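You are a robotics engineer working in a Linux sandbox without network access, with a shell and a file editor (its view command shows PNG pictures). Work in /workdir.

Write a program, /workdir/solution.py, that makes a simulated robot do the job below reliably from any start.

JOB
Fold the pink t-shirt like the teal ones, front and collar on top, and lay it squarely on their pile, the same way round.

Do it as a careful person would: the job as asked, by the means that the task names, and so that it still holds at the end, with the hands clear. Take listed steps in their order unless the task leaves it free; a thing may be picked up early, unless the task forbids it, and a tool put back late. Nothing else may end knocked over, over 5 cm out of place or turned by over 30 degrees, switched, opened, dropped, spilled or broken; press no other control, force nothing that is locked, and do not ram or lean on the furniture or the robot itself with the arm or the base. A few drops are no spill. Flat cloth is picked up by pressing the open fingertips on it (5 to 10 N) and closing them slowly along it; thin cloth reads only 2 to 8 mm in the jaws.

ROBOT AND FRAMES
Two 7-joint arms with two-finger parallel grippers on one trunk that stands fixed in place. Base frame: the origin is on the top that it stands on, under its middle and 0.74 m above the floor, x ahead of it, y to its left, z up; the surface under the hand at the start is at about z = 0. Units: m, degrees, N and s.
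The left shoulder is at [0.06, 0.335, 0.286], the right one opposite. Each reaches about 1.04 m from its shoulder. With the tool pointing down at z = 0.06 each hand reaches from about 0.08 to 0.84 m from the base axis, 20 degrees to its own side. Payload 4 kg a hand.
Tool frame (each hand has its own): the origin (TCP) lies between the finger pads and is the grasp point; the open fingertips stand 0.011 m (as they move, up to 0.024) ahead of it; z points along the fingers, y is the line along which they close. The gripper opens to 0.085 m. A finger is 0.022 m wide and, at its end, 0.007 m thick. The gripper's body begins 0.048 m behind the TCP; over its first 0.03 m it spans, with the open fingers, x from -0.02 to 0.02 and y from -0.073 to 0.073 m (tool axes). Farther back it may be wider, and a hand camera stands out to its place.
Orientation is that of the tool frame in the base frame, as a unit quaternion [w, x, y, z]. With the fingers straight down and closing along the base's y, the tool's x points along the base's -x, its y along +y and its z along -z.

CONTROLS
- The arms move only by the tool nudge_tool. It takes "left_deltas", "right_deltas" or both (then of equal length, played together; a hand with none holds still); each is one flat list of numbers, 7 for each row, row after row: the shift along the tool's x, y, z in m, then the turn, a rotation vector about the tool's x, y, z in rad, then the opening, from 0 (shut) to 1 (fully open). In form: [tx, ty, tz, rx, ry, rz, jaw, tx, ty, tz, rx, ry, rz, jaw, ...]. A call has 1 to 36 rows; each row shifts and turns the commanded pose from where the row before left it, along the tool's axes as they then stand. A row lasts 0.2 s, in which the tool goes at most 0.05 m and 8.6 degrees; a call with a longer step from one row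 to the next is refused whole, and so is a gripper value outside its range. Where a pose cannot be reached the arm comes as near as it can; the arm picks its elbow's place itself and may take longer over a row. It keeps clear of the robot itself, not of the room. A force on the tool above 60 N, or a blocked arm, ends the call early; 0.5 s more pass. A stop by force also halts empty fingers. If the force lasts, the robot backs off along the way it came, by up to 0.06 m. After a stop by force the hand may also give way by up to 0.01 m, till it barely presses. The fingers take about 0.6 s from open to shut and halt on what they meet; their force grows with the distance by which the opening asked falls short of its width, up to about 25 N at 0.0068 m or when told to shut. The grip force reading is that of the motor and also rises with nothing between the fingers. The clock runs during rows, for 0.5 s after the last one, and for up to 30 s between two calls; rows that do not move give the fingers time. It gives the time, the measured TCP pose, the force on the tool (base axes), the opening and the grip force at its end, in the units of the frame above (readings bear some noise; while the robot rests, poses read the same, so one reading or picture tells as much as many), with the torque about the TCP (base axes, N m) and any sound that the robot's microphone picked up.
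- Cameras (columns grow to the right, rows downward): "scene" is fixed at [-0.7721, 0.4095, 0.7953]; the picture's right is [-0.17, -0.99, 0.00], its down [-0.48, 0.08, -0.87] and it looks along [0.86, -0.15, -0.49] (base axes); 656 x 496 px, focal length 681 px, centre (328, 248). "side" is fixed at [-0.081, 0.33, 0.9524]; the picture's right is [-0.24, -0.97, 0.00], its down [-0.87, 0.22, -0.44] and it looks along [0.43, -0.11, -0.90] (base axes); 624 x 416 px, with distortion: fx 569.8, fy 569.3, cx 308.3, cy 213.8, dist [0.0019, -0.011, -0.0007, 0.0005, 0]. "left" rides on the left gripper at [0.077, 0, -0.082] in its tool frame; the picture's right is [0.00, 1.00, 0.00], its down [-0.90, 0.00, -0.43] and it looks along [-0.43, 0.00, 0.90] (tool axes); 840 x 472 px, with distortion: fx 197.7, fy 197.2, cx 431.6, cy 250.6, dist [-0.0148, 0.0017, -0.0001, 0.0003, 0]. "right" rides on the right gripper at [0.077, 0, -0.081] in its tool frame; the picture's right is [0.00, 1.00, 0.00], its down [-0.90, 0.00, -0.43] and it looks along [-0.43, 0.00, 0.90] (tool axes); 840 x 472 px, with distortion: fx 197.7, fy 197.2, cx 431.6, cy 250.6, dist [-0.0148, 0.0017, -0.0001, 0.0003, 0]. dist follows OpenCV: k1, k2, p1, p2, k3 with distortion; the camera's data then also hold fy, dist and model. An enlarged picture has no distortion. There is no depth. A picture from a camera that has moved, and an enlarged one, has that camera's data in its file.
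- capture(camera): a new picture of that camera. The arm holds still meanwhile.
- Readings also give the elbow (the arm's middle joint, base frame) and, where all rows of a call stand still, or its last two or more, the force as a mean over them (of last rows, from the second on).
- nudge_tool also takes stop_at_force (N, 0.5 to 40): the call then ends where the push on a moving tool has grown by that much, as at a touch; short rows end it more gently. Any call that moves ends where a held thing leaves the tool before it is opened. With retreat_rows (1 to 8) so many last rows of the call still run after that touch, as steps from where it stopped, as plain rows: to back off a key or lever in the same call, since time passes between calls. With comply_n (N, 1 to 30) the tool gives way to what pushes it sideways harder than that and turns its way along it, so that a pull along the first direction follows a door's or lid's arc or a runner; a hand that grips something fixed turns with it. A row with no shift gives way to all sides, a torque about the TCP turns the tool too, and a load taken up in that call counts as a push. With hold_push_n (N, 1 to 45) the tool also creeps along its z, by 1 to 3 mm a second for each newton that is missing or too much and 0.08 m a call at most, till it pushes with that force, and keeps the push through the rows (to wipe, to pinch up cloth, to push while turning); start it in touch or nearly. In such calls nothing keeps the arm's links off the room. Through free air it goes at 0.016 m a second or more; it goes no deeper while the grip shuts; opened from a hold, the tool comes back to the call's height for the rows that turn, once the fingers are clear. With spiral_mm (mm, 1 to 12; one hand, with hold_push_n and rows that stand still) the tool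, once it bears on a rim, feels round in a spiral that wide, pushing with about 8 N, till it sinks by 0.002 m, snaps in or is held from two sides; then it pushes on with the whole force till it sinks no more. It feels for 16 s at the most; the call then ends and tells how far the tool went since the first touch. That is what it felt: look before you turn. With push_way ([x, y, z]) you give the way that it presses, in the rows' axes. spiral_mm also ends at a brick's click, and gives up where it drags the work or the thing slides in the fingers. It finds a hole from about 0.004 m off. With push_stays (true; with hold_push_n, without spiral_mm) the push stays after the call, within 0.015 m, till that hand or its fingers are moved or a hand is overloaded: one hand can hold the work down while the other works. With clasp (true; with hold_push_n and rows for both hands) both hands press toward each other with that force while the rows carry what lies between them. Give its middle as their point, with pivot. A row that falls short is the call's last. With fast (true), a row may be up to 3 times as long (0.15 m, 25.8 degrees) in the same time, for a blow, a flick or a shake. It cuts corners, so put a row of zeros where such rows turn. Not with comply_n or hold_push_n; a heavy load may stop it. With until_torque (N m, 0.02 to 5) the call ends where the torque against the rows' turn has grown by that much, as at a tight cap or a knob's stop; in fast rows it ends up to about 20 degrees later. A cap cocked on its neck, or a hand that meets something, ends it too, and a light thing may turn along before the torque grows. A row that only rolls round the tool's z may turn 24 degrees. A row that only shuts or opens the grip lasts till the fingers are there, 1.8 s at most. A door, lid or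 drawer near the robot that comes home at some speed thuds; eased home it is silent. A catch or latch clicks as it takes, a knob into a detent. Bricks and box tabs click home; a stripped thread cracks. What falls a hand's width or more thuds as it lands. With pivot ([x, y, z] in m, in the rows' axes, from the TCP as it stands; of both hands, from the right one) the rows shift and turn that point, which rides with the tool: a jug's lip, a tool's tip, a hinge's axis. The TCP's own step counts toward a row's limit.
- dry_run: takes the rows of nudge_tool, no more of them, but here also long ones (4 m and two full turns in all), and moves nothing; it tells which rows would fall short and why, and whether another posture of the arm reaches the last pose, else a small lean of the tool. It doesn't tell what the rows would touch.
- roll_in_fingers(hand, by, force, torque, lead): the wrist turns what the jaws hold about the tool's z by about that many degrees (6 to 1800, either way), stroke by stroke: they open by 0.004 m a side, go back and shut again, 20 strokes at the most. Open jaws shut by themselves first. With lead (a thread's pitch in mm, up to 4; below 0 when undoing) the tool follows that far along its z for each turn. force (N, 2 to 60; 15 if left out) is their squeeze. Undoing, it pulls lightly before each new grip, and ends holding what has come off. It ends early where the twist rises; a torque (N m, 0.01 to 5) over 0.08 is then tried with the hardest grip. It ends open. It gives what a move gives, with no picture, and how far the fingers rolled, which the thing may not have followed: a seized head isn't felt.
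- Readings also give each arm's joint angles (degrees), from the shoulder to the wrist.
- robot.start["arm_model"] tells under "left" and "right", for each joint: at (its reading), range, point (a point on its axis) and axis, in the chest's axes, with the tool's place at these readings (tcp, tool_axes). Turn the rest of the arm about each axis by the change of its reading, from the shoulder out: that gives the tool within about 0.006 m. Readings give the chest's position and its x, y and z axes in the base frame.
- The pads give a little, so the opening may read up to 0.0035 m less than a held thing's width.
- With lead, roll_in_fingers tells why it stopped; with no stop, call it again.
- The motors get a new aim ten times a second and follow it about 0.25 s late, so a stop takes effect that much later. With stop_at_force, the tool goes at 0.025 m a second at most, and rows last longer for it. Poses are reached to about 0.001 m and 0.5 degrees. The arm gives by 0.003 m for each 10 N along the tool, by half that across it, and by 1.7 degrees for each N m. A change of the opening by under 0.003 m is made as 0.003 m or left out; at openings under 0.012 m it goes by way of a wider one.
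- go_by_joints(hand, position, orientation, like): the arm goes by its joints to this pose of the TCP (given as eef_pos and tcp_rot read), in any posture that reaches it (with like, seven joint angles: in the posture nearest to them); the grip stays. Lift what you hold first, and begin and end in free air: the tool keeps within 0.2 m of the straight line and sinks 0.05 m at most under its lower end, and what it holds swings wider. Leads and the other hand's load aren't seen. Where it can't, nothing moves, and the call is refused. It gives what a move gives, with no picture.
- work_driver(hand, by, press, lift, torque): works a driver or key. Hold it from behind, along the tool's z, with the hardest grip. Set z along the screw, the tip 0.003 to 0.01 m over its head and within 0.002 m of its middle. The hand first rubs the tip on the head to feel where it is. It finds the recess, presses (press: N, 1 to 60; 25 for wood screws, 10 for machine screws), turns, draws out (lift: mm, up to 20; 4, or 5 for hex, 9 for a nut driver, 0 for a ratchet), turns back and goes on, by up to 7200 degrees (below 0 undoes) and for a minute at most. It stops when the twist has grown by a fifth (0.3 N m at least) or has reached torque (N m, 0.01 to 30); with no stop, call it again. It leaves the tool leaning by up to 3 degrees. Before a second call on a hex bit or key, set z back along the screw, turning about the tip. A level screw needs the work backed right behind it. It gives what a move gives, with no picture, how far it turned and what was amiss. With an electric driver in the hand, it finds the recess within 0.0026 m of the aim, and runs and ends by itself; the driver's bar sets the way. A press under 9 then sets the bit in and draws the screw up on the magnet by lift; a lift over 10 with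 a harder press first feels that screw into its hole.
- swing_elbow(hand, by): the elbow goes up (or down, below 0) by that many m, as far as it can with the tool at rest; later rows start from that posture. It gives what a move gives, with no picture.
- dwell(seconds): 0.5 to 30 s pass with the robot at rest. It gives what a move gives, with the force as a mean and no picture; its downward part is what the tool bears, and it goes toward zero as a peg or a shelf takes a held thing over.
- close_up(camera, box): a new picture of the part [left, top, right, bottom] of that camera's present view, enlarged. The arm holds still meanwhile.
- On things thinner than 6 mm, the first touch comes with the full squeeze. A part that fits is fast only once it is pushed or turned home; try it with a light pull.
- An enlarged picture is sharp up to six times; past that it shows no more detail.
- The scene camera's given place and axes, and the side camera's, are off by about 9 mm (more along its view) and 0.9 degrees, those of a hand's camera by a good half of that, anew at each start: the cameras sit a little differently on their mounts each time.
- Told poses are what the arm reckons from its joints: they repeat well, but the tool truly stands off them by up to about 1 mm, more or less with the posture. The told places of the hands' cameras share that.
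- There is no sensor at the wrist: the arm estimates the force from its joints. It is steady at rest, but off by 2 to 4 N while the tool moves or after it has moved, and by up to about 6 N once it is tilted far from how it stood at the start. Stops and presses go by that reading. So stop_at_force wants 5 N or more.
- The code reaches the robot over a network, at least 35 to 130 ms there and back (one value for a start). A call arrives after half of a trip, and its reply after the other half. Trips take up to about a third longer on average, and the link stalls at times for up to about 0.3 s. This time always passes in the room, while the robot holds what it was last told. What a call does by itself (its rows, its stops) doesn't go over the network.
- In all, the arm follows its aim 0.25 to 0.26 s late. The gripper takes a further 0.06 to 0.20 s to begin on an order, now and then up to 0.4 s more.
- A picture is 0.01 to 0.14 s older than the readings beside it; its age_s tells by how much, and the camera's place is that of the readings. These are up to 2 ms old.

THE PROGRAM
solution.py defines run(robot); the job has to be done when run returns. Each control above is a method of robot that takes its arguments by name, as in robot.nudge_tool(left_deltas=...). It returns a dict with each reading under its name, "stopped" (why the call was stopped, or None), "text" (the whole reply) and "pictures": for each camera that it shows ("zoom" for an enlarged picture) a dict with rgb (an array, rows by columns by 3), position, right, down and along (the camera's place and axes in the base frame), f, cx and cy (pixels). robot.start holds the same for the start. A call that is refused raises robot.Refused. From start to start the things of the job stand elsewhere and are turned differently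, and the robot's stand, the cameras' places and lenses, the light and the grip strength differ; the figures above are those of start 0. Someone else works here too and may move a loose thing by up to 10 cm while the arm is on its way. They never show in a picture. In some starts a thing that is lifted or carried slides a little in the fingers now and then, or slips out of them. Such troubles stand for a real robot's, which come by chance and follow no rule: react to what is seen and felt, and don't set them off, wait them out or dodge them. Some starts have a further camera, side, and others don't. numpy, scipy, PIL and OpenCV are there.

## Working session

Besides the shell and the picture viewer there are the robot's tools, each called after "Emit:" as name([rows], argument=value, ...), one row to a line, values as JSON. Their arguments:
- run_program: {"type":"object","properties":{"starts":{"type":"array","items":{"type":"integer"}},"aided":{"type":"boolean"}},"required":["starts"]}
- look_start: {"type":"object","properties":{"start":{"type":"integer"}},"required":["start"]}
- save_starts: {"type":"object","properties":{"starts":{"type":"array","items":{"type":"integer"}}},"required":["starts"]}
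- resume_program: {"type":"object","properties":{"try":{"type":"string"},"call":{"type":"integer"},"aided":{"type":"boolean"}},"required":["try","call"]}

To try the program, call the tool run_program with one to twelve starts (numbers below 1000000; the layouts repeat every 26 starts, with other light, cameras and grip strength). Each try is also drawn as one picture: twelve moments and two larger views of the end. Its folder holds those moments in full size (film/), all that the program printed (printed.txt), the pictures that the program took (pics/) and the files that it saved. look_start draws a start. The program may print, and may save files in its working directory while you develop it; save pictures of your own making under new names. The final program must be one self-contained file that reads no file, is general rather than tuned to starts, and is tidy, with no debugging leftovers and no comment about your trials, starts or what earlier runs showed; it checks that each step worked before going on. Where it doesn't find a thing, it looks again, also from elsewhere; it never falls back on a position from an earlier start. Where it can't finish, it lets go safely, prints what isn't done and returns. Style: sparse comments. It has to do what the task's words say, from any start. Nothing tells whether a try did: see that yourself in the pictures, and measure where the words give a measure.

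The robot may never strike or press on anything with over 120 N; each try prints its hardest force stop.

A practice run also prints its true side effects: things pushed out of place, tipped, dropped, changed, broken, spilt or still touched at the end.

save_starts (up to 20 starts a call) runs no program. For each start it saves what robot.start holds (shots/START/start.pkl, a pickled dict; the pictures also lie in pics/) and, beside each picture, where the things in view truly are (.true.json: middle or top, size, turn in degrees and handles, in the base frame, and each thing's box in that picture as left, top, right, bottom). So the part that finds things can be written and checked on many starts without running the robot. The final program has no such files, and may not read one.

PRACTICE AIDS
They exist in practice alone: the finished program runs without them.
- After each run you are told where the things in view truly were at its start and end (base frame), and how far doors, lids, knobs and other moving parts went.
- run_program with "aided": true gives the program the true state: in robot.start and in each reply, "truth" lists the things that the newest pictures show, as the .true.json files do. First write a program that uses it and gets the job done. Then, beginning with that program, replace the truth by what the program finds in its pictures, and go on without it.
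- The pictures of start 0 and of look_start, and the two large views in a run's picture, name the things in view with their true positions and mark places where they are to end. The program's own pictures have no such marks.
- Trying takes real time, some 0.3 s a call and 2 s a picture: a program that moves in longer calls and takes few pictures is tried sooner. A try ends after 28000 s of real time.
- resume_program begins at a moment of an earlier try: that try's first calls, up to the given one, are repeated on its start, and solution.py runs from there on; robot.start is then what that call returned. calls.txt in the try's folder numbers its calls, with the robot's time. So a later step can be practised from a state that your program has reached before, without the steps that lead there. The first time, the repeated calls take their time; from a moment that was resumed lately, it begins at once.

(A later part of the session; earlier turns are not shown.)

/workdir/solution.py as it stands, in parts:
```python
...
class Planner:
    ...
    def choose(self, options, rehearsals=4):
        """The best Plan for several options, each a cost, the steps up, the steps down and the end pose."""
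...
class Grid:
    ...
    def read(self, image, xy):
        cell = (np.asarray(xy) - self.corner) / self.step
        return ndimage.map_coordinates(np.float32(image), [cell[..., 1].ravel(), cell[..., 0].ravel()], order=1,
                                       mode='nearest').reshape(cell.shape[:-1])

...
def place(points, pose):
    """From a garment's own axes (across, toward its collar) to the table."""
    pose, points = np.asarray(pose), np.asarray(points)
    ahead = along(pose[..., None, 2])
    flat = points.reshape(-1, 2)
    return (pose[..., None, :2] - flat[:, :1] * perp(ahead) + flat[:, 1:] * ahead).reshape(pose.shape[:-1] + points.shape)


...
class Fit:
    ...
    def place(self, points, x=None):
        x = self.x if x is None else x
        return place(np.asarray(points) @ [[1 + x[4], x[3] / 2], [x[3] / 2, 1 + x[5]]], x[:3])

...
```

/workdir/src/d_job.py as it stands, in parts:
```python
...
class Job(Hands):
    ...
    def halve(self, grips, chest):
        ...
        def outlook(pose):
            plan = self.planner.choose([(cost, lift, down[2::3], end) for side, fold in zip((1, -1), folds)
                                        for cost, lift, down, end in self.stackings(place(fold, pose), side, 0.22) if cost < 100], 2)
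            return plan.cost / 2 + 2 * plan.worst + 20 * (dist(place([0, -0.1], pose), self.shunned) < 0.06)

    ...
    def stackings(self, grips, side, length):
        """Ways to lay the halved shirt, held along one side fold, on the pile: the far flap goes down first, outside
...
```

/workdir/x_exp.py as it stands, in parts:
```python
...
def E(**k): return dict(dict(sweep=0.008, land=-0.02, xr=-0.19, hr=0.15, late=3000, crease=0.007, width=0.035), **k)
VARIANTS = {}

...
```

```bash
cd /workdir; cat mock/sim.py; cat mock/all.sh; ls tmp | head -100
```

```text
"""Runs solution.py against the kinematic mock with drawn pictures and scripted cloth."""
import sys,os,pickle,time; sys.path[:0]=['/workdir','/workdir/mock']
import numpy as np, cv2, mockbot, solution as S
cv2.setNumThreads(1)
W,X=pickle.load(open('/workdir/mock/world.pkl','rb')); NOISE=S.blur(np.random.default_rng(1).normal(size=(600,600)),1.5)
class M(mockbot.Mock):
    def __init__(s,n):
        super().__init__(n); s.w=W[n%26]; s.cloth=1; s.face=int(os.environ.get('FACE',1)); s.shirt=('heap',s.w['heap'],1,0.01); s.mount={}
        for h in S.HANDS:
            p,R=s.arm[h].fk(s.q[h])[:2]; c=s.start['pictures'][h]; s.mount[h]=R.T@(c['position']-p),R.T@np.array([c['right'],c['down'],c['along']]).T
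        s.start['pictures']={h:s.start['pictures'][h] for h in S.HANDS}
    def moved(s,jaws,o):
        for h,j in jaws.items(): s.open[h]=max(j*0.085,0.004)
    def render(s,h,f,cx,cy):
        p,R=s.arm[h].fk(s.q[h])[:2]; eye=p+R@s.mount[h][0]; A=R@s.mount[h][1]; u,v=np.meshgrid(np.arange(840),np.arange(472))
        d=np.dstack([(u-cx)/f,(v-cy)/f,u*0+1])@A.T; hit=lambda z:eye[:2]+d[...,:2]*((z-eye[2])/np.minimum(d[...,2],-1e-3))[...,None]
        xy=hit(0); im=np.zeros((472,840,3))+[90,45,15]; im[xy@s.w['wall'][0]>s.w['wall'][1]]=[130,108,108]; im[S.margin(s.w['edges'],xy)>0]=170
        im*=(1+0.2*cv2.remap(NOISE,*np.float32((xy[...,0]*300+300,xy[...,1]*300+300)),1))[...,None]
        for name,pose,m,z in sorted([('teal',s.w['pile'],1,0.012),('teal',s.w['pile'],1,0.024),('teal',s.w['pile'],1,0.036),s.shirt],key=lambda t:t[3]):
            l=np.float32((S.local(hit(z),pose)*[m,1]+0.45)*1000); k=cv2.remap(np.uint8(X[name][1]),l[...,0],l[...,1],0)>0; im[k]=cv2.remap(X[name][0],l[...,0],l[...,1],1)[k]
        return dict(rgb=np.uint8(im.clip(0,255)),position=eye.tolist(),right=A[:,0].tolist(),down=A[:,1].tolist(),along=A[:,2].tolist(),f=f,cx=cx,cy=cy)
    def capture(s,camera):
        c=s.start['pictures'][camera]; return dict(s.reading(),pictures={camera:s.render(camera,c['f'],c['cx'],c['cy'])})
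    def close_up(s,camera,box):
        assert 0<=box[0]<box[2]<=840 and 0<=box[1]<box[3]<=472 and all(type(b) is int for b in box)
        c=s.start['pictures'][camera]; k=min(840/(box[2]-box[0]),472/(box[3]-box[1]))
        return dict(s.reading(),pictures={'zoom':s.render(camera,c['f']*k,420+(c['cx']-(box[0]+box[2])/2)*k,236+(c['cy']-(box[1]+box[3])/2)*k)})
def effect(job,lay,pose,before):
    m=job.link; name,old,mir,z=m.shirt; tips=np.array([job.mock_end[h][:2] for h in S.HANDS]); grips=np.array([before[h][:2] for h in S.HANDS])
    if lay.name=='ends': m.shirt=('cuffs' if m.face else 'cuffsback',pose,1,0.006); return
    if 'pile' in lay.name: m.shirt=('folded',m.w['pile'],1,0.056); return
    if lay.name=='half': m.shirt=('halved',np.r_[S.place([0,0.0175],pose),pose[2]+np.pi],1,0.006); return
    lay.start=S.frame(lay.grips,lay.inside); flip=np.sign(S.local(grips[0],lay.start)[0])!=np.sign(S.local(tips[0],pose)[0])
    if 'cuffs' in name: old=np.r_[S.place([0,-0.09],old),old[2]]
    pts=S.local(S.place(np.array([[0,0],[0,1.]]),old),lay.start)
    a,b=S.place(pts*[-1 if flip else 1,1]+[0,lay.width/2],pose); front=(name in('flat','cuffs'))!=flip
    m.shirt=('flat' if front else 'back',np.r_[a,S.heading(b-a)],1,0.004)
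perform,let_go=S.Job.perform,S.Job.let_go
def p2(job,lay,plan):
    ok=perform(job,lay,plan)
    if ok: effect(job,lay,plan.end,{h:plan[2][h][0]['p'] for h in S.HANDS})
    m=job.link; g=S.Grid((0.25,0),0.7,0.004); im=np.zeros(g.xy.shape[:2]+(3,),np.uint8)+60; im[g.xy@m.w['wall'][0]>m.w['wall'][1]]=(90,90,140); im[S.margin(m.w['edges'],g.xy)>0]=200
    im[g.draw(S.place(S.FOLDED,m.w['pile']))]=(120,130,20); l=np.float32((S.local(g.xy,m.shirt[1])+0.45)*1000); k=cv2.remap(np.uint8(X[m.shirt[0]][1]),l[...,0],l[...,1],0)>0; im[k]=cv2.remap(X[m.shirt[0]][0],l[...,0],l[...,1],1)[k][:,::-1]
    for c,r in (((0.06,0.335),0.047),((0.06,-0.335),0.047),((0.01,0),0.05)): im[S.dist(g.xy,c)<r]=255
    for h,c in zip(S.HANDS,((0,0,255),(255,0,0))):
        P=np.int32((np.array([x['p'][:2]+S.PAD*x['r'][:2,2] for x in plan[2][h]])-g.corner)/g.step); cv2.polylines(im,[P],False,c); cv2.circle(im,tuple(map(int,P[0])),3,c)
    im=np.ascontiguousarray(np.swapaxes(im,0,1)[::-1,::-1])[60:290]; cv2.putText(im,f'{os.getcwd().split("start")[-1]} {lay.name} {plan[1]:.1f}',(2,14),0,.5,(0,255,255)); cv2.imwrite(f'p{job.count:02d}.png',im)
    if plan[1]>4 and os.environ.get('DBG'):
        poses=plan[2]; P=job.planner; rows=S.lines({h:(poses[h][0]['p'],poses[h][0]['r']) for h in S.HANDS},poses,pace=0.06,swing=0.25); B=[]; np.set_printoptions(linewidth=200,suppress=True)
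        for h in S.HANDS:
            q=P.arm[h].solve(*(np.array(x) for x in zip(*rows[h]))); a=P.arm[h].drift(rows[h],poses[h][0]['q']); e=P.arm[h].links(a)[2]; c,b=P.hindrance(h,a,.3); B.append(b); k=c.argmax()
            print(lay.name,h,c.round(0).astype(int),'worst',np.degrees(a[k]).round(),'usual',np.degrees(q[k]).round(),'elbow',e[k].round(2),'p',rows[h][k][0].round(2),'strain',P.arm[h].strain(a[k],.3).round(1))
        print('gap',(S.gap(B[0],S.RADII,B[1],S.RADII)*1000).astype(int))
    return ok
def l2(job,*a,**k): job.mock_end={h:job.tip(h) for h in S.HANDS}; return let_go(job,*a,**k)
S.Job.perform,S.Job.let_go=p2,l2
if __name__=='__main__':
  for n in map(int,sys.argv[1:]):
    d=f'/workdir/tmp/mk/start{n}'; os.system(f'rm -rf {d}; mkdir -p {d}'); os.chdir(d); m=M(n); t=time.time(); S.run(m)
    print(n,'robot',round(m.t),'real',round(time.time()-t),' '.join((lambda w:f'{w[1]}:{float(w[3]):.0f}/{float(w[4]):.1f}' if w[2]=='plan' else '('+' '.join(w[1:4])+')')(l.split()) for l in open('log.txt') if ' plan ' in l or 'SHORT' in l or 'NOROUTE' in l or 'REFUSED' in l or 'result' in l or ' option ' in l and (l.split()[3]=='None' or float(l.split()[3])>6)),flush=True)
export OMP_NUM_THREADS=1
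python3 /workdir/mock/sim.py 0 2 4 6 8 10 12 14 16 18 20 22 24 > /workdir/tmp/a.txt 2>&1 &
python3 /workdir/mock/sim.py 1 3 5 7 9 11 13 15 17 19 21 23 25 > /workdir/tmp/b.txt 2>&1; wait
cat /workdir/tmp/a.txt /workdir/tmp/b.txt | grep -v '^done' | cut -c1-260
D011.pkl
a.txt
an1.py
an2.py
an3.py
b.txt
balls.py
big.py
c1.py
c2.py
c3.py
c_sight_old.py
cal.py
cal2.py
col.py
fin.py
g.jpg
grid.py
h1.py
h2.py
h3.py
heap.py
hf.py
lay.py
lib.py
looks.pkl
m.jpg
m1.jpg
m2.jpg
m_right0.jpg
m_right1.jpg
m_scene0.jpg
m_scene1.jpg
m_side0.jpg
m_side1.jpg
mk
mkx.py
mkx2.py
mont.py
ortho.py
p1.py
ridge.npy
src_013
src_014
src_015
story.py
t1.py
t11.py
t12.py
t12b.py
t13.py
t13b.py
t2.py
t3.py
t_cloth.py
t_fit.py
t_pile.py
t_table.py
t_tips.py
tale.py
top.jpg
top.py
v1.py
v2.py
v3.py
v4.py
v5.py
x_exp_013.py
x_exp_014.py
```

```bash
cd /workdir; python3 - <<'E'
s=open('src/d_job.py').read()
old="""            plan = self.planner.choose([(cost, lift, down[2::3], end) for side, fold in zip((1, -1), folds)
                                        for cost, lift, down, end in self.stackings(place(fold, pose), side, 0.22) if cost < 100], 2)
"""
new="""            options = [(cost, lift, down[2::3], end) for side, fold in zip((1, -1), folds)
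                       for cost, lift, down, end in self.stackings(place(fold, pose), side, 0.22) if cost < 100]
            if not options:
                return 100
            plan = self.planner.choose(options, 2)
"""
assert old in s
open('src/d_job.py','w').write(s.replace(old,new))
E
cat src/[a-d]_*.py x_exp.py > solution.py; time python3 mock/sim.py 22 8; grep -E "went|REFUSED|NOROUTE" tmp/mk/start8/log.txt | cut -c1-100; cat mock/mockbot.py
```

```text
done None ['ends', 'hem', 'half', 'pile'] 17
22 robot 163 real 17 ends:17/0.0 hem:32/0.0 half:16/0.4 pile:5/0.4 (result None |)
done None ['ends', 'hem', 'half', 'pile'] 22
8 robot 168 real 22 ends:22/3.3 hem:38/0.2 half:11/0.8 pile:6/0.1 (result None |)
[7|0] went left [1, 0] 0.239 0.0 | o [85.0, 85.0] tip [[0.326, 0.162, 0.398], [0.484, -0.503, 0.297]
[14|0] went right [1, 1] 0.266 0.0 | o [85.0, 85.0] tip [[0.326, 0.162, 0.398], [0.326, -0.162, 0.39
[17|1] went right [0, 1] 0.259 0.0 | o [85.0, 85.0] tip [[0.326, 0.162, 0.398], [0.29, -0.014, 0.238
[20|2] went left [1, 1] 0.305 0.0 | o [85.0, 85.0] tip [[0.209, 0.152, 0.318], [0.29, -0.014, 0.238]
[22|3] went right [0, 1] 0.223 0.0 | o [85.0, 85.0] tip [[0.209, 0.152, 0.318], [0.229, -0.233, 0.31
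[25|3] went left [1, 1] 0.202 0.0 | o [85.0, 85.0] tip [[0.153, -0.064, 0.238], [0.229, -0.233, 0.31
[29|5] went right [0, 1] 0.223 0.0 | o [85.0, 85.0] tip [[0.153, -0.064, 0.238], [0.296, -0.241, 0.1
[32|5] went left [1, 1] 0.166 0.0 | o [85.0, 85.0] tip [[0.178, -0.107, 0.102], [0.296, -0.241, 0.10
[54|6] went right [0, 1] 0.248 0.0 | o [85.0, 85.0] tip [[0.13, -0.44, 0.122], [0.32, -0.421, 0.458]
[57|6] went left [1, 1] 0.204 0.0 | o [85.0, 85.0] tip [[0.242, -0.165, 0.458], [0.32, -0.421, 0.458
[61|10] went left [1, 0] 0.158 0.0 | o [85.0, 85.0] tip [[0.16, -0.151, 0.102], [0.32, -0.421, 0.458
[67|10] went right [1, 1] 0.13 0.0 | o [85.0, 85.0] tip [[0.16, -0.151, 0.102], [0.448, -0.147, 0.1]
[88|10] went left [1, 0] 0.152 0.0 | o [85.0, 85.0] tip [[0.387, -0.027, 0.46], [0.196, -0.459, 0.12
[91|10] went right [1, 1] 0.291 0.0 | o [85.0, 85.0] tip [[0.387, -0.027, 0.46], [0.312, -0.28, 0.45
[93|17] went right [0, 5] 0.147 0.0 | o [85.0, 85.0] tip [[0.387, -0.027, 0.46], [0.548, -0.233, 0.3
[101|17] went left [1, 5] 0.15 0.0 | o [85.0, 85.0] tip [[0.156, -0.271, 0.104], [0.548, -0.233, 0.3
[104|18] went right [1, 1] 0.193 0.0 | o [85.0, 85.0] tip [[0.156, -0.271, 0.104], [0.438, -0.199, 0
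[121|18] went left [1, 0] 0.211 0.0 | o [85.0, 85.0] tip [[0.204, -0.073, 0.398], [0.383, -0.327, 0.
[124|18] went right [1, 1] 0.285 0.0 | o [85.0, 85.0] tip [[0.204, -0.073, 0.398], [0.282, -0.329, 0
[126|19] went left [1, 0] 0.262 0.0 | o [85.0, 85.0] tip [[0.209, 0.151, 0.318], [0.282, -0.329, 0.3
[129|19] went right [1, 1] 0.237 0.0 | o [85.0, 85.0] tip [[0.209, 0.151, 0.318], [0.29, -0.014, 0.2
[138|21] went right [0, 1] 0.294 0.0 | o [85.0, 85.0] tip [[0.209, 0.151, 0.318], [0.325, -0.313, 0.
[143|21] went left [1, 1] 0.17 0.0 | o [85.0, 85.0] tip [[0.372, -0.135, 0.102], [0.325, -0.313, 0.1
[162|21] went right [0, 6] 0.18 0.0 | o [85.0, 85.0] tip [[0.201, 0.209, 0.172], [0.414, 0.02, 0.34]
[165|21] went left [1, 6] 0.236 0.0 | o [85.0, 85.0] tip [[0.213, 0.133, 0.318], [0.414, 0.02, 0.34]
[168|21] went right [1, 1] 0.261 0.0 | o [85.0, 85.0] tip [[0.213, 0.133, 0.318], [0.296, -0.033, 0.
"""Kinematic stand-in for the robot: checks arguments and follows with DLS IK."""
import pickle, sys, numpy as np
from scipy.spatial.transform import Rotation as Rot
exec(open('/workdir/kin.py').read().replace('class Arm', 'class KArm'))
HANDS = ('left', 'right')
class Refused(Exception): pass
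class Mock:
    Refused = Refused
    def __init__(s, n):
        s.start = pickle.load(open(f'/workdir/shots/{n}/start.pkl', 'rb'))
        s.arm = {h: KArm(s.start['arm_model'][h], np.array(s.start['chest position'])) for h in HANDS}
        s.q = {h: np.radians(s.start[h + '_joint angles']) for h in HANDS}
        s.open = {h: 0.085 for h in HANDS}; s.t = 0; s.calls = []
    def reading(s, stopped=None):
        d = dict(t=s.t, stopped=stopped, text='', pictures={})
        for h in HANDS:
            p, R, P, A = s.arm[h].fk(s.q[h]); x, y, z, w = Rot.from_matrix(R).as_quat()
            d.update({h + '_eef_pos': p.tolist(), h + '_tcp_rot': [w, x, y, z], h + '_contact_force': [0, 0, 0.], h + '_opening': s.open[h],
                      h + '_gripper_force': 0., h + '_joint angles': np.degrees(s.q[h]).round(1).tolist(), h + '_elbow': P[3].tolist(), h + '_wrist_torque': [0, 0, 0.]})
        return d
    def moved(s, jaws, opts): return None
    def nudge_tool(s, left_deltas=None, right_deltas=None, **o):
        rows = {h: np.array(d, float).reshape(-1, 7) for h, d in zip(HANDS, (left_deltas, right_deltas)) if d is not None}
        assert len({len(r) for r in rows.values()}) == 1
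        k = 3 if o.get('fast') else 1
        for r in rows.values():
            if not 1 <= len(r) <= 36 or not np.isfinite(r).all(): raise Refused('rows')
            if np.linalg.norm(r[:, :3], axis=1).max() > 0.05 * k or np.degrees(np.linalg.norm(r[:, 3:6], axis=1).max()) > 8.6 * k: raise Refused('step')
            if r[:, 6].min() < 0 or r[:, 6].max() > 1: raise Refused('jaw')
        cmd = {h: s.arm[h].fk(s.q[h])[:2] for h in rows}
        stop = None
        for i in range(len(next(iter(rows.values())))):
            for h, r in rows.items():
                p, R = cmd[h]; p, R = p + R @ r[i, :3], R @ Rot.from_rotvec(r[i, 3:6]).as_matrix(); cmd[h] = p, R
                q, e = s.arm[h].ik(p, Rot.from_matrix(R), s.q[h])
                lim = s.arm[h].lim
                if e > 2e-3 or (q < lim[:, 0]).any() or (q > lim[:, 1]).any(): print('MOCK: short', h, round(e, 4), np.degrees(q).round())
                s.q[h] = q
            s.t += 0.2
            stop = s.moved({h: r[i, 6] for h, r in rows.items()}, o)
            for h, r in rows.items():
                if not hasattr(s, 'cloth'): s.open[h] = r[i, 6] * 0.085
            if stop: break
        s.t += 0.6; s.calls.append(('nudge', i + 1))
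        return s.reading(stop)
    def go_by_joints(s, hand, position, orientation, like=None):
        w, x, y, z = orientation
        q, e = s.arm[hand].ik(np.array(position), Rot.from_quat([x, y, z, w]), np.radians(like))
        if e > 2e-3: raise Refused('ik')
        s.t += 1 + np.abs(q - s.q[hand]).max() * 2.5; s.q[hand] = q; s.calls.append(('joints', hand))
        return s.reading()
    def dwell(s, seconds): s.t += seconds; return s.reading()
    def capture(s, camera):
        d = s.reading(); d['pictures'] = {camera: s.start['pictures'][camera]}; return d
    def close_up(s, camera, box):
        assert box[2] > box[0] and box[3] > box[1]
        d = s.reading(); d['pictures'] = {'zoom': s.start['pictures'][camera]}; return d
real	0m39.140s
user	0m40.668s
sys	0m1.176s
```

```bash
cd /workdir; time bash mock/all.sh
```

```text
MOCK: short right 0.0 [  63.   33.  -16.  104.   -9.   45. -175.]
MOCK: short right 0.0 [  63.   31.  -16.  102.   -9.   48. -176.]
0 robot 181 real 21 ends:22/2.9 hem:20/0.0 half:11/0.0 pile:11/1.5 (result None |)
2 robot 160 real 17 ends:9/0.0 hem:10/0.1 half:7/0.0 pile:9/0.2 (result None |)
4 robot 161 real 17 ends:9/0.0 hem:9/0.1 half:8/0.0 pile:8/0.0 (result None |)
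6 robot 158 real 20 ends:21/0.8 hem:33/1.0 half:14/0.4 pile:8/0.1 (result None |)
8 robot 168 real 23 ends:22/3.3 hem:38/0.2 half:11/0.8 pile:6/0.1 (result None |)
10 robot 182 real 22 ends:14/0.1 hem:26/0.1 half:9/0.0 pile:7/0.2 (result None |)
12 robot 163 real 18 ends:16/0.5 hem:9/0.0 half:8/0.0 pile:10/0.3 (result None |)
14 robot 175 real 19 ends:11/0.0 hem:19/0.1 half:8/0.1 pile:11/0.3 (result None |)
16 robot 168 real 19 ends:14/0.8 hem:21/0.7 half:6/0.0 pile:7/0.0 (result None |)
18 robot 159 real 21 ends:20/2.1 hem:23/0.0 half:10/0.2 pile:7/0.2 (result None |)
20 robot 178 real 25 ends:18/0.3 hem:26/0.0 half:10/0.0 pile:7/0.3 (result None |)
22 robot 163 real 17 ends:17/0.0 hem:32/0.0 half:16/0.4 pile:5/0.4 (result None |)
24 robot 170 real 17 ends:9/0.0 hem:16/0.1 half:6/0.1 pile:8/0.0 (result None |)
1 robot 163 real 20 ends:11/0.0 hem:30/0.1 half:10/0.0 pile:9/0.2 (result None |)
3 robot 161 real 20 ends:19/0.1 hem:30/0.2 half:12/0.0 pile:8/0.2 (result None |)
5 robot 174 real 18 ends:9/0.0 hem:12/0.1 half:7/0.0 pile:10/0.0 (result None |)
7 robot 168 real 18 ends:10/0.0 hem:11/1.7 half:6/0.0 pile:9/0.5 (result None |)
9 robot 162 real 20 ends:20/0.0 hem:33/0.1 half:11/0.3 pile:7/0.5 (result None |)
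11 robot 165 real 15 ends:21/0.1 hem:43/0.0 half:8/0.4 pile:6/0.0 (result None |)
MOCK: short right 0.0002 [ 62.  76. -30.  -1.  27.  90. -76.]
MOCK: short right 0.0042 [ 65.  78. -37. -10.  34.  96. -73.]
13 robot 174 real 18 ends:9/0.0 hem:12/0.1 half:7/0.0 pile:9/0.0 (result None |)
15 robot 164 real 20 ends:20/0.0 hem:37/0.0 half:11/0.1 pile:5/0.0 (result None |)
17 robot 160 real 17 ends:9/0.0 hem:12/0.1 half:9/0.0 pile:6/0.3 (result None |)
MOCK: short right 0.0029 [ 58.  73. -25.   4.  20.  90. -71.]
19 robot 169 real 17 ends:10/0.1 hem:13/0.1 half:6/0.0 pile:7/0.0 (result None |)
21 robot 163 real 15 ends:9/0.0 hem:10/0.1 half:7/0.0 pile:6/0.7 (result None |)
23 robot 159 real 17 ends:9/0.0 hem:11/0.1 half:6/0.0 pile:7/0.0 (result None |)
25 robot 173 real 21 ends:16/0.8 hem:14/0.1 half:9/0.0 pile:10/0.2 (result None |)
real	4m16.901s
user	7m56.572s
sys	0m13.096s
```

```bash
cd /workdir; sed -i "s/print('MOCK: short', h, round(e, 4), np.degrees(q).round())/print('MOCK: short', h, round(e, 4), np.degrees(q).round(), round(s.t), p.round(2))/" mock/mockbot.py; python3 mock/sim.py 13 0; grep -v went tmp/mk/start13/log.txt | cut -c1-200;  grep -v went tmp/mk/start0/log.txt | cut -c1-200
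```

```text
MOCK: short right 0.0002 [ 62.  76. -30.  -1.  27.  90. -76.] 163 [0.42 0.37 0.17]
MOCK: short right 0.0042 [ 65.  78. -37. -10.  34.  96. -73.] 163 [0.42 0.37 0.19]
done None ['ends', 'hem', 'half', 'pile'] 19
13 robot 174 real 19 ends:9/0.0 hem:12/0.1 half:7/0.0 pile:9/0.0 (result None |)
MOCK: short right 0.0 [  63.   33.  -16.  104.   -9.   45. -175.] 59 [0.1  0.11 0.12]
MOCK: short right 0.0 [  63.   31.  -16.  102.   -9.   48. -176.] 59 [0.1  0.11 0.14]
done None ['ends', 'hem', 'half', 'pile'] 21
0 robot 181 real 21 ends:22/2.9 hem:20/0.0 half:11/0.0 pile:11/1.5 (result None |)
[20|2] pile [0.3, 0.326, 2.895] 0.001 39.55 | o [85.0, 85.0] tip [[0.24, 0.366, 0.318], [0.321, 0.2, 0.238]] F [[0, 0, 0], [0, 0, 0]] q3 [0.2, -0.0] None
[27|2] flaws ['it is not on the pile'] 0.0 | o [85.0, 85.0] tip [[0.298, 0.093, 0.238], [0.298, -0.158, 0.238]] F [[0, 0, 0], [0, 0, 0]] q3 [0.1, 0.2] None
[27|2] half False False None None None None None | o [85.0, 85.0] tip [[0.298, 0.093, 0.238], [0.298, -0.158, 0.238]] F [[0, 0, 0], [0, 0, 0]] q3 [0.1, 0.2] None
[27|3] state 0.276 0.2 0.0 [0.157, -0.073, 0.095, -0.009, -0.013, 0.004] 0 | o [85.0, 85.0] tip [[0.298, 0.093, 0.238], [0.298, -0.158, 0.238]] F [[0, 0, 0], [0, 0, 0]] q3 [0.1, 0.2] None
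[27|5] option ends 0.0 | o [85.0, 85.0] tip [[0.298, 0.093, 0.238], [0.298, -0.158, 0.238]] F [[0, 0, 0], [0, 0, 0]] q3 [0.1, 0.2] None
[27|5] ends plan 8.824 0.0 [0.16, -0.28, 4.189] [[0.264, 0.061], [0.355, -0.093]] 0.33 | o [85.0, 85.0] tip [[0.298, 0.093, 0.238], [0.298, -0.158, 0.238]] F [[0, 0, 0], [0, 0, 0]] q3 [0.1, 0.2] None
[40|5] pinched | o [4.0, 4.0] tip [[0.264, 0.061, 0.015], [0.355, -0.093, 0.015]] F [[0, 0, 0], [0, 0, 0]] q3 [0.3, -3.2] None
[43|5] up True | o [4.0, 4.0] tip [[0.339, 0.229, 0.42], [0.511, 0.129, 0.42]] F [[0, 0, 0], [0, 0, 0]] q3 [16.3, -2.4] None
[47|5] stretched 0.34 | o [4.0, 4.0] tip [[0.278, 0.264, 0.42], [0.572, 0.094, 0.42]] F [[0, 0, 0], [0, 0, 0]] q3 [14.7, -2.9] None
[53|5] laid True | o [4.0, 4.0] tip [[0.013, -0.195, 0.012], [0.307, -0.365, 0.012]] F [[0, 0, 0], [0, 0, 0]] q3 [-9.2, 6.9] None
[62|6] flaws ['it is not on the pile'] 0.0 | o [85.0, 85.0] tip [[0.176, -0.025, 0.458], [0.254, -0.281, 0.458]] F [[0, 0, 0], [0, 0, 0]] q3 [0.1, 0.2] None
[62|6] half False False None None None None None | o [85.0, 85.0] tip [[0.176, -0.025, 0.458], [0.254, -0.281, 0.458]] F [[0, 0, 0], [0, 0, 0]] q3 [0.1, 0.2] None
[62|6] state 0.926 0.703 0.0 [0.219, -0.195, 4.211, -0.013, -0.026, 0.004] 269 | o [85.0, 85.0] tip [[0.176, -0.025, 0.458], [0.254, -0.281, 0.458]] F [[0, 0, 0], [0, 0, 0]] q3 [0.1, 0.2] None
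[62|8] option hem 0.06 | o [85.0, 85.0] tip [[0.176, -0.025, 0.458], [0.254, -0.281, 0.458]] F [[0, 0, 0], [0, 0, 0]] q3 [0.1, 0.2] None
[62|8] hem plan 12.086 0.06 [0.38, -0.24, 4.974] [[0.182, 0.041], [0.434, -0.099]] 0.288 | o [85.0, 85.0] tip [[0.176, -0.025, 0.458], [0.254, -0.281, 0.458]] F [[0, 0, 0], [0, 0, 0]] q3 [0.1, 0.2] No
[75|8] pinched | o [4.0, 4.0] tip [[0.182, 0.041, 0.009], [0.434, -0.099, 0.007]] F [[0, 0, 0], [0, 0, 0]] q3 [-1.2, 0.1] None
[79|8] up True | o [4.0, 4.0] tip [[0.392, 0.27, 0.42], [0.114, 0.196, 0.42]] F [[0, 0, 0], [0, 0, 0]] q3 [13.8, -0.1] None
[80|8] stretched 0.298 | o [4.0, 4.0] tip [[0.397, 0.271, 0.419], [0.109, 0.194, 0.42]] F [[0, 0, 0], [0, 0, 0]] q3 [14.1, -0.2] None
[86|8] laid True | o [4.0, 4.0] tip [[0.524, -0.201, 0.012], [0.236, -0.279, 0.012]] F [[0, 0, 0], [0, 0, 0]] q3 [3.7, 13.2] None
[94|9] flaws ['it is not on the pile'] 0.0 | o [85.0, 85.0] tip [[0.431, 0.066, 0.458], [0.274, -0.186, 0.458]] F [[0, 0, 0], [0, 0, 0]] q3 [0.0, 0.2] None
[94|9] half False False None None None None None | o [85.0, 85.0] tip [[0.431, 0.066, 0.458], [0.274, -0.186, 0.458]] F [[0, 0, 0], [0, 0, 0]] q3 [0.0, 0.2] None
[94|9] state 1.517 0.996 0.0 [0.339, -0.061, 1.816, 0.0, -0.006, -0.006] 523 | o [85.0, 85.0] tip [[0.431, 0.066, 0.458], [0.274, -0.186, 0.458]] F [[0, 0, 0], [0, 0, 0]] q3 [0.0, 0.2] None
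[94|14] option half 0.019 | o [85.0, 85.0] tip [[0.431, 0.066, 0.458], [0.274, -0.186, 0.458]] F [[0, 0, 0], [0, 0, 0]] q3 [0.0, 0.2] None
[94|14] half plan 6.609 0.019 [0.26, -0.26, 4.451] [[0.479, -0.019], [0.196, -0.09]] 0.292 | o [85.0, 85.0] tip [[0.431, 0.066, 0.458], [0.274, -0.186, 0.458]] F [[0, 0, 0], [0, 0, 0]] q3 [0.0, 0.2] N
[109|15] pinched | o [4.0, 4.0] tip [[0.196, -0.09, 0.009], [0.479, -0.019, 0.007]] F [[0, 0, 0], [0, 0, 0]] q3 [-1.7, 0.0] None
[112|15] up True | o [4.0, 4.0] tip [[0.21, 0.116, 0.24], [0.492, 0.04, 0.24]] F [[0, 0, 0], [0, 0, 0]] q3 [0.7, 7.4] None
[113|15] stretched 0.3 | o [4.0, 4.0] tip [[0.206, 0.117, 0.24], [0.495, 0.039, 0.24]] F [[0, 0, 0], [0, 0, 0]] q3 [0.5, 7.4] None
[117|15] laid True | o [4.0, 4.0] tip [[0.115, -0.221, 0.012], [0.405, -0.299, 0.012]] F [[0, 0, 0], [0, 0, 0]] q3 [-15.0, 5.0] None
[125|16] flaws ['it is not on the pile'] 0.0 | o [85.0, 85.0] tip [[0.225, -0.052, 0.398], [0.225, -0.306, 0.398]] F [[0, 0, 0], [0, 0, 0]] q3 [0.1, 0.3] None
[125|16] half True True {1: np.float64(0.19346572525178043), -1: np.float64(0.1911766008041723)} {1: np.float64(0.214063372454619), -1: np.float64(0.2138065918261172)} 0.013 0.214 (np.float64(-0.16701
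[134|17] pile [0.3, 0.326, 2.896] 0.001 36.896 | o [85.0, 85.0] tip [[0.24, 0.366, 0.398], [0.318, 0.2, 0.238]] F [[0, 0, 0], [0, 0, 0]] q3 [0.2, 0.0] None
[134|17] option pile 0.028 | o [85.0, 85.0] tip [[0.24, 0.366, 0.398], [0.318, 0.2, 0.238]] F [[0, 0, 0], [0, 0, 0]] q3 [0.2, 0.0] None
[134|17] pile plan 8.577 0.028 [0.325, 0.394, 1.326] [[0.392, -0.115], [0.345, -0.292]] 0.183 | o [85.0, 85.0] tip [[0.24, 0.366, 0.398], [0.318, 0.2, 0.238]] F [[0, 0, 0], [0, 0, 0]] q3 [0.2, 0.0] No
[150|18] pinched | o [4.0, 4.0] tip [[0.392, -0.115, 0.011], [0.345, -0.292, 0.011]] F [[0, 0, 0], [0, 0, 0]] q3 [0.0, 0.1] None
[155|18] up True | o [4.0, 4.0] tip [[0.232, 0.397, 0.384], [0.41, 0.353, 0.384]] F [[0, 0, 0], [0, 0, 0]] q3 [33.6, -31.3] None
[156|18] stretched 0.189 | o [4.0, 4.0] tip [[0.229, 0.398, 0.384], [0.412, 0.352, 0.384]] F [[0, 0, 0], [0, 0, 0]] q3 [33.6, -31.3] None
[161|18] laid True | o [4.0, 4.0] tip [[0.234, 0.417, 0.062], [0.417, 0.371, 0.062]] F [[0, 0, 0], [0, 0, 0]] q3 [28.5, -29.7] None
[174|19] flaws [] [-0.09, -0.115, 0.094, 0.106, 0.002, 0.003, 0.002, 0.004, 0.934, -0.01, 0.016, 0.004] | o [85.0, 85.0] tip [[0.326, 0.433, 0.318], [0.247, 0.18, 0.318]] F [[0, 0, 0], [0, 0, 0]] q3 [
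[174|19] result None | o [85.0, 85.0] tip [[0.326, 0.433, 0.318], [0.247, 0.18, 0.318]] F [[0, 0, 0], [0, 0, 0]] q3 [0.1, 0.0] None
[20|2] pile [0.247, -0.147, 0.438] 0.001 38.832 | o [85.0, 85.0] tip [[0.186, -0.021, 0.238], [0.267, -0.187, 0.318]] F [[0, 0, 0], [0, 0, 0]] q3 [0.1, 0.2] None
[26|2] flaws ['it is not on the pile'] 0.0 | o [85.0, 85.0] tip [[0.205, 0.286, 0.238], [0.205, 0.035, 0.238]] F [[0, 0, 0], [0, 0, 0]] q3 [0.3, 0.1] None
[26|2] half False False None None None None None | o [85.0, 85.0] tip [[0.205, 0.286, 0.238], [0.205, 0.035, 0.238]] F [[0, 0, 0], [0, 0, 0]] q3 [0.3, 0.1] None
[26|2] state 0.276 0.199 0.0 [0.306, 0.16, 2.902, -0.007, -0.011, 0.004] 0 | o [85.0, 85.0] tip [[0.205, 0.286, 0.238], [0.205, 0.035, 0.238]] F [[0, 0, 0], [0, 0, 0]] q3 [0.3, 0.1] None
[26|4] option ends 2.918 | o [85.0, 85.0] tip [[0.205, 0.286, 0.238], [0.205, 0.035, 0.238]] F [[0, 0, 0], [0, 0, 0]] q3 [0.3, 0.1] None
[26|5] ends plan 21.618 2.918 [0.14, 0.28, 2.88] [[0.162, 0.07], [0.125, 0.246]] 0.33 | o [85.0, 85.0] tip [[0.205, 0.286, 0.238], [0.205, 0.035, 0.238]] F [[0, 0, 0], [0, 0, 0]] q3 [0.3, 0.1] None
[43|7] pinched | o [4.0, 4.0] tip [[0.125, 0.246, 0.018], [0.162, 0.07, 0.015]] F [[0, 0, 0], [0, 0, 0]] q3 [0.1, -1.7] None
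[48|7] up True | o [4.0, 4.0] tip [[0.6, 0.26, 0.42], [0.549, 0.067, 0.42]] F [[0, 0, 0], [0, 0, 0]] q3 [5.3, -13.6] None
[52|7] stretched 0.34 | o [4.0, 4.0] tip [[0.619, 0.328, 0.42], [0.531, -0.001, 0.42]] F [[0, 0, 0], [0, 0, 0]] q3 [6.4, -14.4] None
[57|7] laid True | o [4.0, 4.0] tip [[0.184, 0.444, 0.012], [0.096, 0.116, 0.012]] F [[0, 0, 0], [0, 0, 0]] q3 [7.7, -15.4] None
[66|8] flaws ['it is not on the pile'] 0.0 | o [85.0, 85.0] tip [[0.304, 0.282, 0.458], [0.221, 0.115, 0.458]] F [[0, 0, 0], [0, 0, 0]] q3 [0.2, 0.0] None
[66|8] half False False None None None None None | o [85.0, 85.0] tip [[0.304, 0.282, 0.458], [0.221, 0.115, 0.458]] F [[0, 0, 0], [0, 0, 0]] q3 [0.2, 0.0] None
[66|8] state 0.94 0.708 0.0 [0.239, 0.246, 2.902, -0.015, -0.027, -0.002] 277 | o [85.0, 85.0] tip [[0.304, 0.282, 0.458], [0.221, 0.115, 0.458]] F [[0, 0, 0], [0, 0, 0]] q3 [0.2, 0.0] None
[66|10] option hem 0.0 | o [85.0, 85.0] tip [[0.304, 0.282, 0.458], [0.221, 0.115, 0.458]] F [[0, 0, 0], [0, 0, 0]] q3 [0.2, 0.0] None
[66|10] hem plan 20.349 0.0 [0.46, 0.32, 0.785] [[0.456, 0.338], [0.386, 0.064]] 0.288 | o [85.0, 85.0] tip [[0.304, 0.282, 0.458], [0.221, 0.115, 0.458]] F [[0, 0, 0], [0, 0, 0]] q3 [0.2, 0.0] None
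[81|10] pinched | o [4.0, 4.0] tip [[0.456, 0.338, 0.007], [0.386, 0.064, 0.007]] F [[0, 0, 0], [0, 0, 0]] q3 [0.1, 0.0] None
[85|10] up True | o [4.0, 4.0] tip [[0.04, 0.104, 0.42], [0.244, -0.1, 0.419]] F [[0, 0, 0], [0, 0, 0]] q3 [-19.8, -10.3] None
[86|10] stretched 0.298 | o [4.0, 4.0] tip [[0.037, 0.108, 0.42], [0.248, -0.103, 0.419]] F [[0, 0, 0], [0, 0, 0]] q3 [-19.7, -9.8] None
[91|10] laid True | o [4.0, 4.0] tip [[0.355, 0.425, 0.012], [0.565, 0.215, 0.012]] F [[0, 0, 0], [0, 0, 0]] q3 [10.0, -6.1] None
[102|10] flaws ['it is not on the pile'] 0.0 | o [85.0, 85.0] tip [[0.27, 0.314, 0.458], [0.27, 0.062, 0.458]] F [[0, 0, 0], [0, 0, 0]] q3 [0.2, 0.1] None
[102|10] half False False None None None None None | o [85.0, 85.0] tip [[0.27, 0.314, 0.458], [0.27, 0.062, 0.458]] F [[0, 0, 0], [0, 0, 0]] q3 [0.2, 0.1] None
[102|11] state 1.517 0.998 0.0 [0.326, 0.194, 3.915, 0.0, -0.005, -0.003] 538 | o [85.0, 85.0] tip [[0.27, 0.314, 0.458], [0.27, 0.062, 0.458]] F [[0, 0, 0], [0, 0, 0]] q3 [0.2, 0.1] None
[102|14] option half 0.009 | o [85.0, 85.0] tip [[0.27, 0.314, 0.458], [0.27, 0.062, 0.458]] F [[0, 0, 0], [0, 0, 0]] q3 [0.2, 0.1] None
[102|14] half plan 11.015 0.009 [0.48, 0.26, 6.021] [[0.22, 0.293], [0.422, 0.085]] 0.292 | o [85.0, 85.0] tip [[0.27, 0.314, 0.458], [0.27, 0.062, 0.458]] F [[0, 0, 0], [0, 0, 0]] q3 [0.2, 0.1] None
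[114|14] pinched | o [4.0, 4.0] tip [[0.22, 0.293, 0.012], [0.422, 0.085, 0.009]] F [[0, 0, 0], [0, 0, 0]] q3 [1.5, -0.9] None
[118|14] up True | o [4.0, 4.0] tip [[0.18, 0.492, 0.24], [0.104, 0.21, 0.24]] F [[0, 0, 0], [0, 0, 0]] q3 [7.8, 9.0] None
[118|14] stretched 0.3 | o [4.0, 4.0] tip [[0.181, 0.495, 0.24], [0.103, 0.206, 0.24]] F [[0, 0, 0], [0, 0, 0]] q3 [8.4, 9.0] None
[122|14] laid True | o [4.0, 4.0] tip [[0.519, 0.405, 0.012], [0.441, 0.115, 0.012]] F [[0, 0, 0], [0, 0, 0]] q3 [1.2, 12.7] None
[130|15] flaws ['it is not on the pile'] 0.0 | o [85.0, 85.0] tip [[0.42, 0.407, 0.398], [0.34, 0.156, 0.398]] F [[0, 0, 0], [0, 0, 0]] q3 [0.1, 0.0] None
[130|15] half True True {1: np.float64(0.19363828963861407), -1: np.float64(0.19154071498510447)} {1: np.float64(0.21444827513149453), -1: np.float64(0.2152434766350129)} 0.012 0.215 (np.float64(-0.16
[140|16] pile [0.247, -0.147, 0.439] 0.0 49.747 | o [85.0, 85.0] tip [[0.343, -0.109, 0.238], [0.19, -0.275, 0.318]] F [[0, 0, 0], [0, 0, 0]] q3 [0.0, 0.3] None
[140|16] option pile 1.465 | o [85.0, 85.0] tip [[0.343, -0.109, 0.238], [0.19, -0.275, 0.318]] F [[0, 0, 0], [0, 0, 0]] q3 [0.0, 0.3] None
[140|17] pile plan 10.806 1.465 [0.207, -0.086, 2.01] [[0.291, 0.217], [0.466, 0.17]] 0.182 | o [85.0, 85.0] tip [[0.343, -0.109, 0.238], [0.19, -0.275, 0.318]] F [[0, 0, 0], [0, 0, 0]] q3 [0.0, 0.3] 
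[154|18] pinched | o [4.0, 4.0] tip [[0.291, 0.217, 0.013], [0.466, 0.17, 0.015]] F [[0, 0, 0], [0, 0, 0]] q3 [-0.4, -0.0] None
[160|18] up True | o [4.0, 4.0] tip [[0.298, -0.065, 0.384], [0.133, -0.142, 0.385]] F [[0, 0, 0], [0, 0, 0]] q3 [-25.3, 5.0] None
[161|18] stretched 0.188 | o [4.0, 4.0] tip [[0.3, -0.064, 0.384], [0.131, -0.144, 0.385]] F [[0, 0, 0], [0, 0, 0]] q3 [-25.3, 4.6] None
[166|18] laid True | o [4.0, 4.0] tip [[0.292, -0.046, 0.062], [0.122, -0.125, 0.062]] F [[0, 0, 0], [0, 0, 0]] q3 [-20.8, 7.7] None
[181|21] flaws [] [-0.09, -0.114, 0.095, 0.107, 0.002, 0.003, 0.002, 0.004, 0.93, -0.009, 0.016, 0.001] | o [85.0, 85.0] tip [[0.342, -0.13, 0.318], [0.185, -0.297, 0.318]] F [[0, 0, 0], [0, 0, 0]] q3
[181|21] result None | o [85.0, 85.0] tip [[0.342, -0.13, 0.318], [0.185, -0.297, 0.318]] F [[0, 0, 0], [0, 0, 0]] q3 [0.0, 0.3] None
```

```bash
cd /workdir; python3 - <<'E'
s=open('x_exp.py').read()
s=s.replace("VARIANTS = {}","VARIANTS = {**{n: E(crease=0.004) for n in (142, 155, 138, 146)}, **{n: E(width=0.048) for n in (148, 133, 152, 140)}}")
open('x_exp.py','w').write(s)
E
cat src/[a-d]_*.py x_exp.py > solution.py; ls tmp/smoke
```

```text
ls: cannot access 'tmp/smoke': No such file or directory
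```

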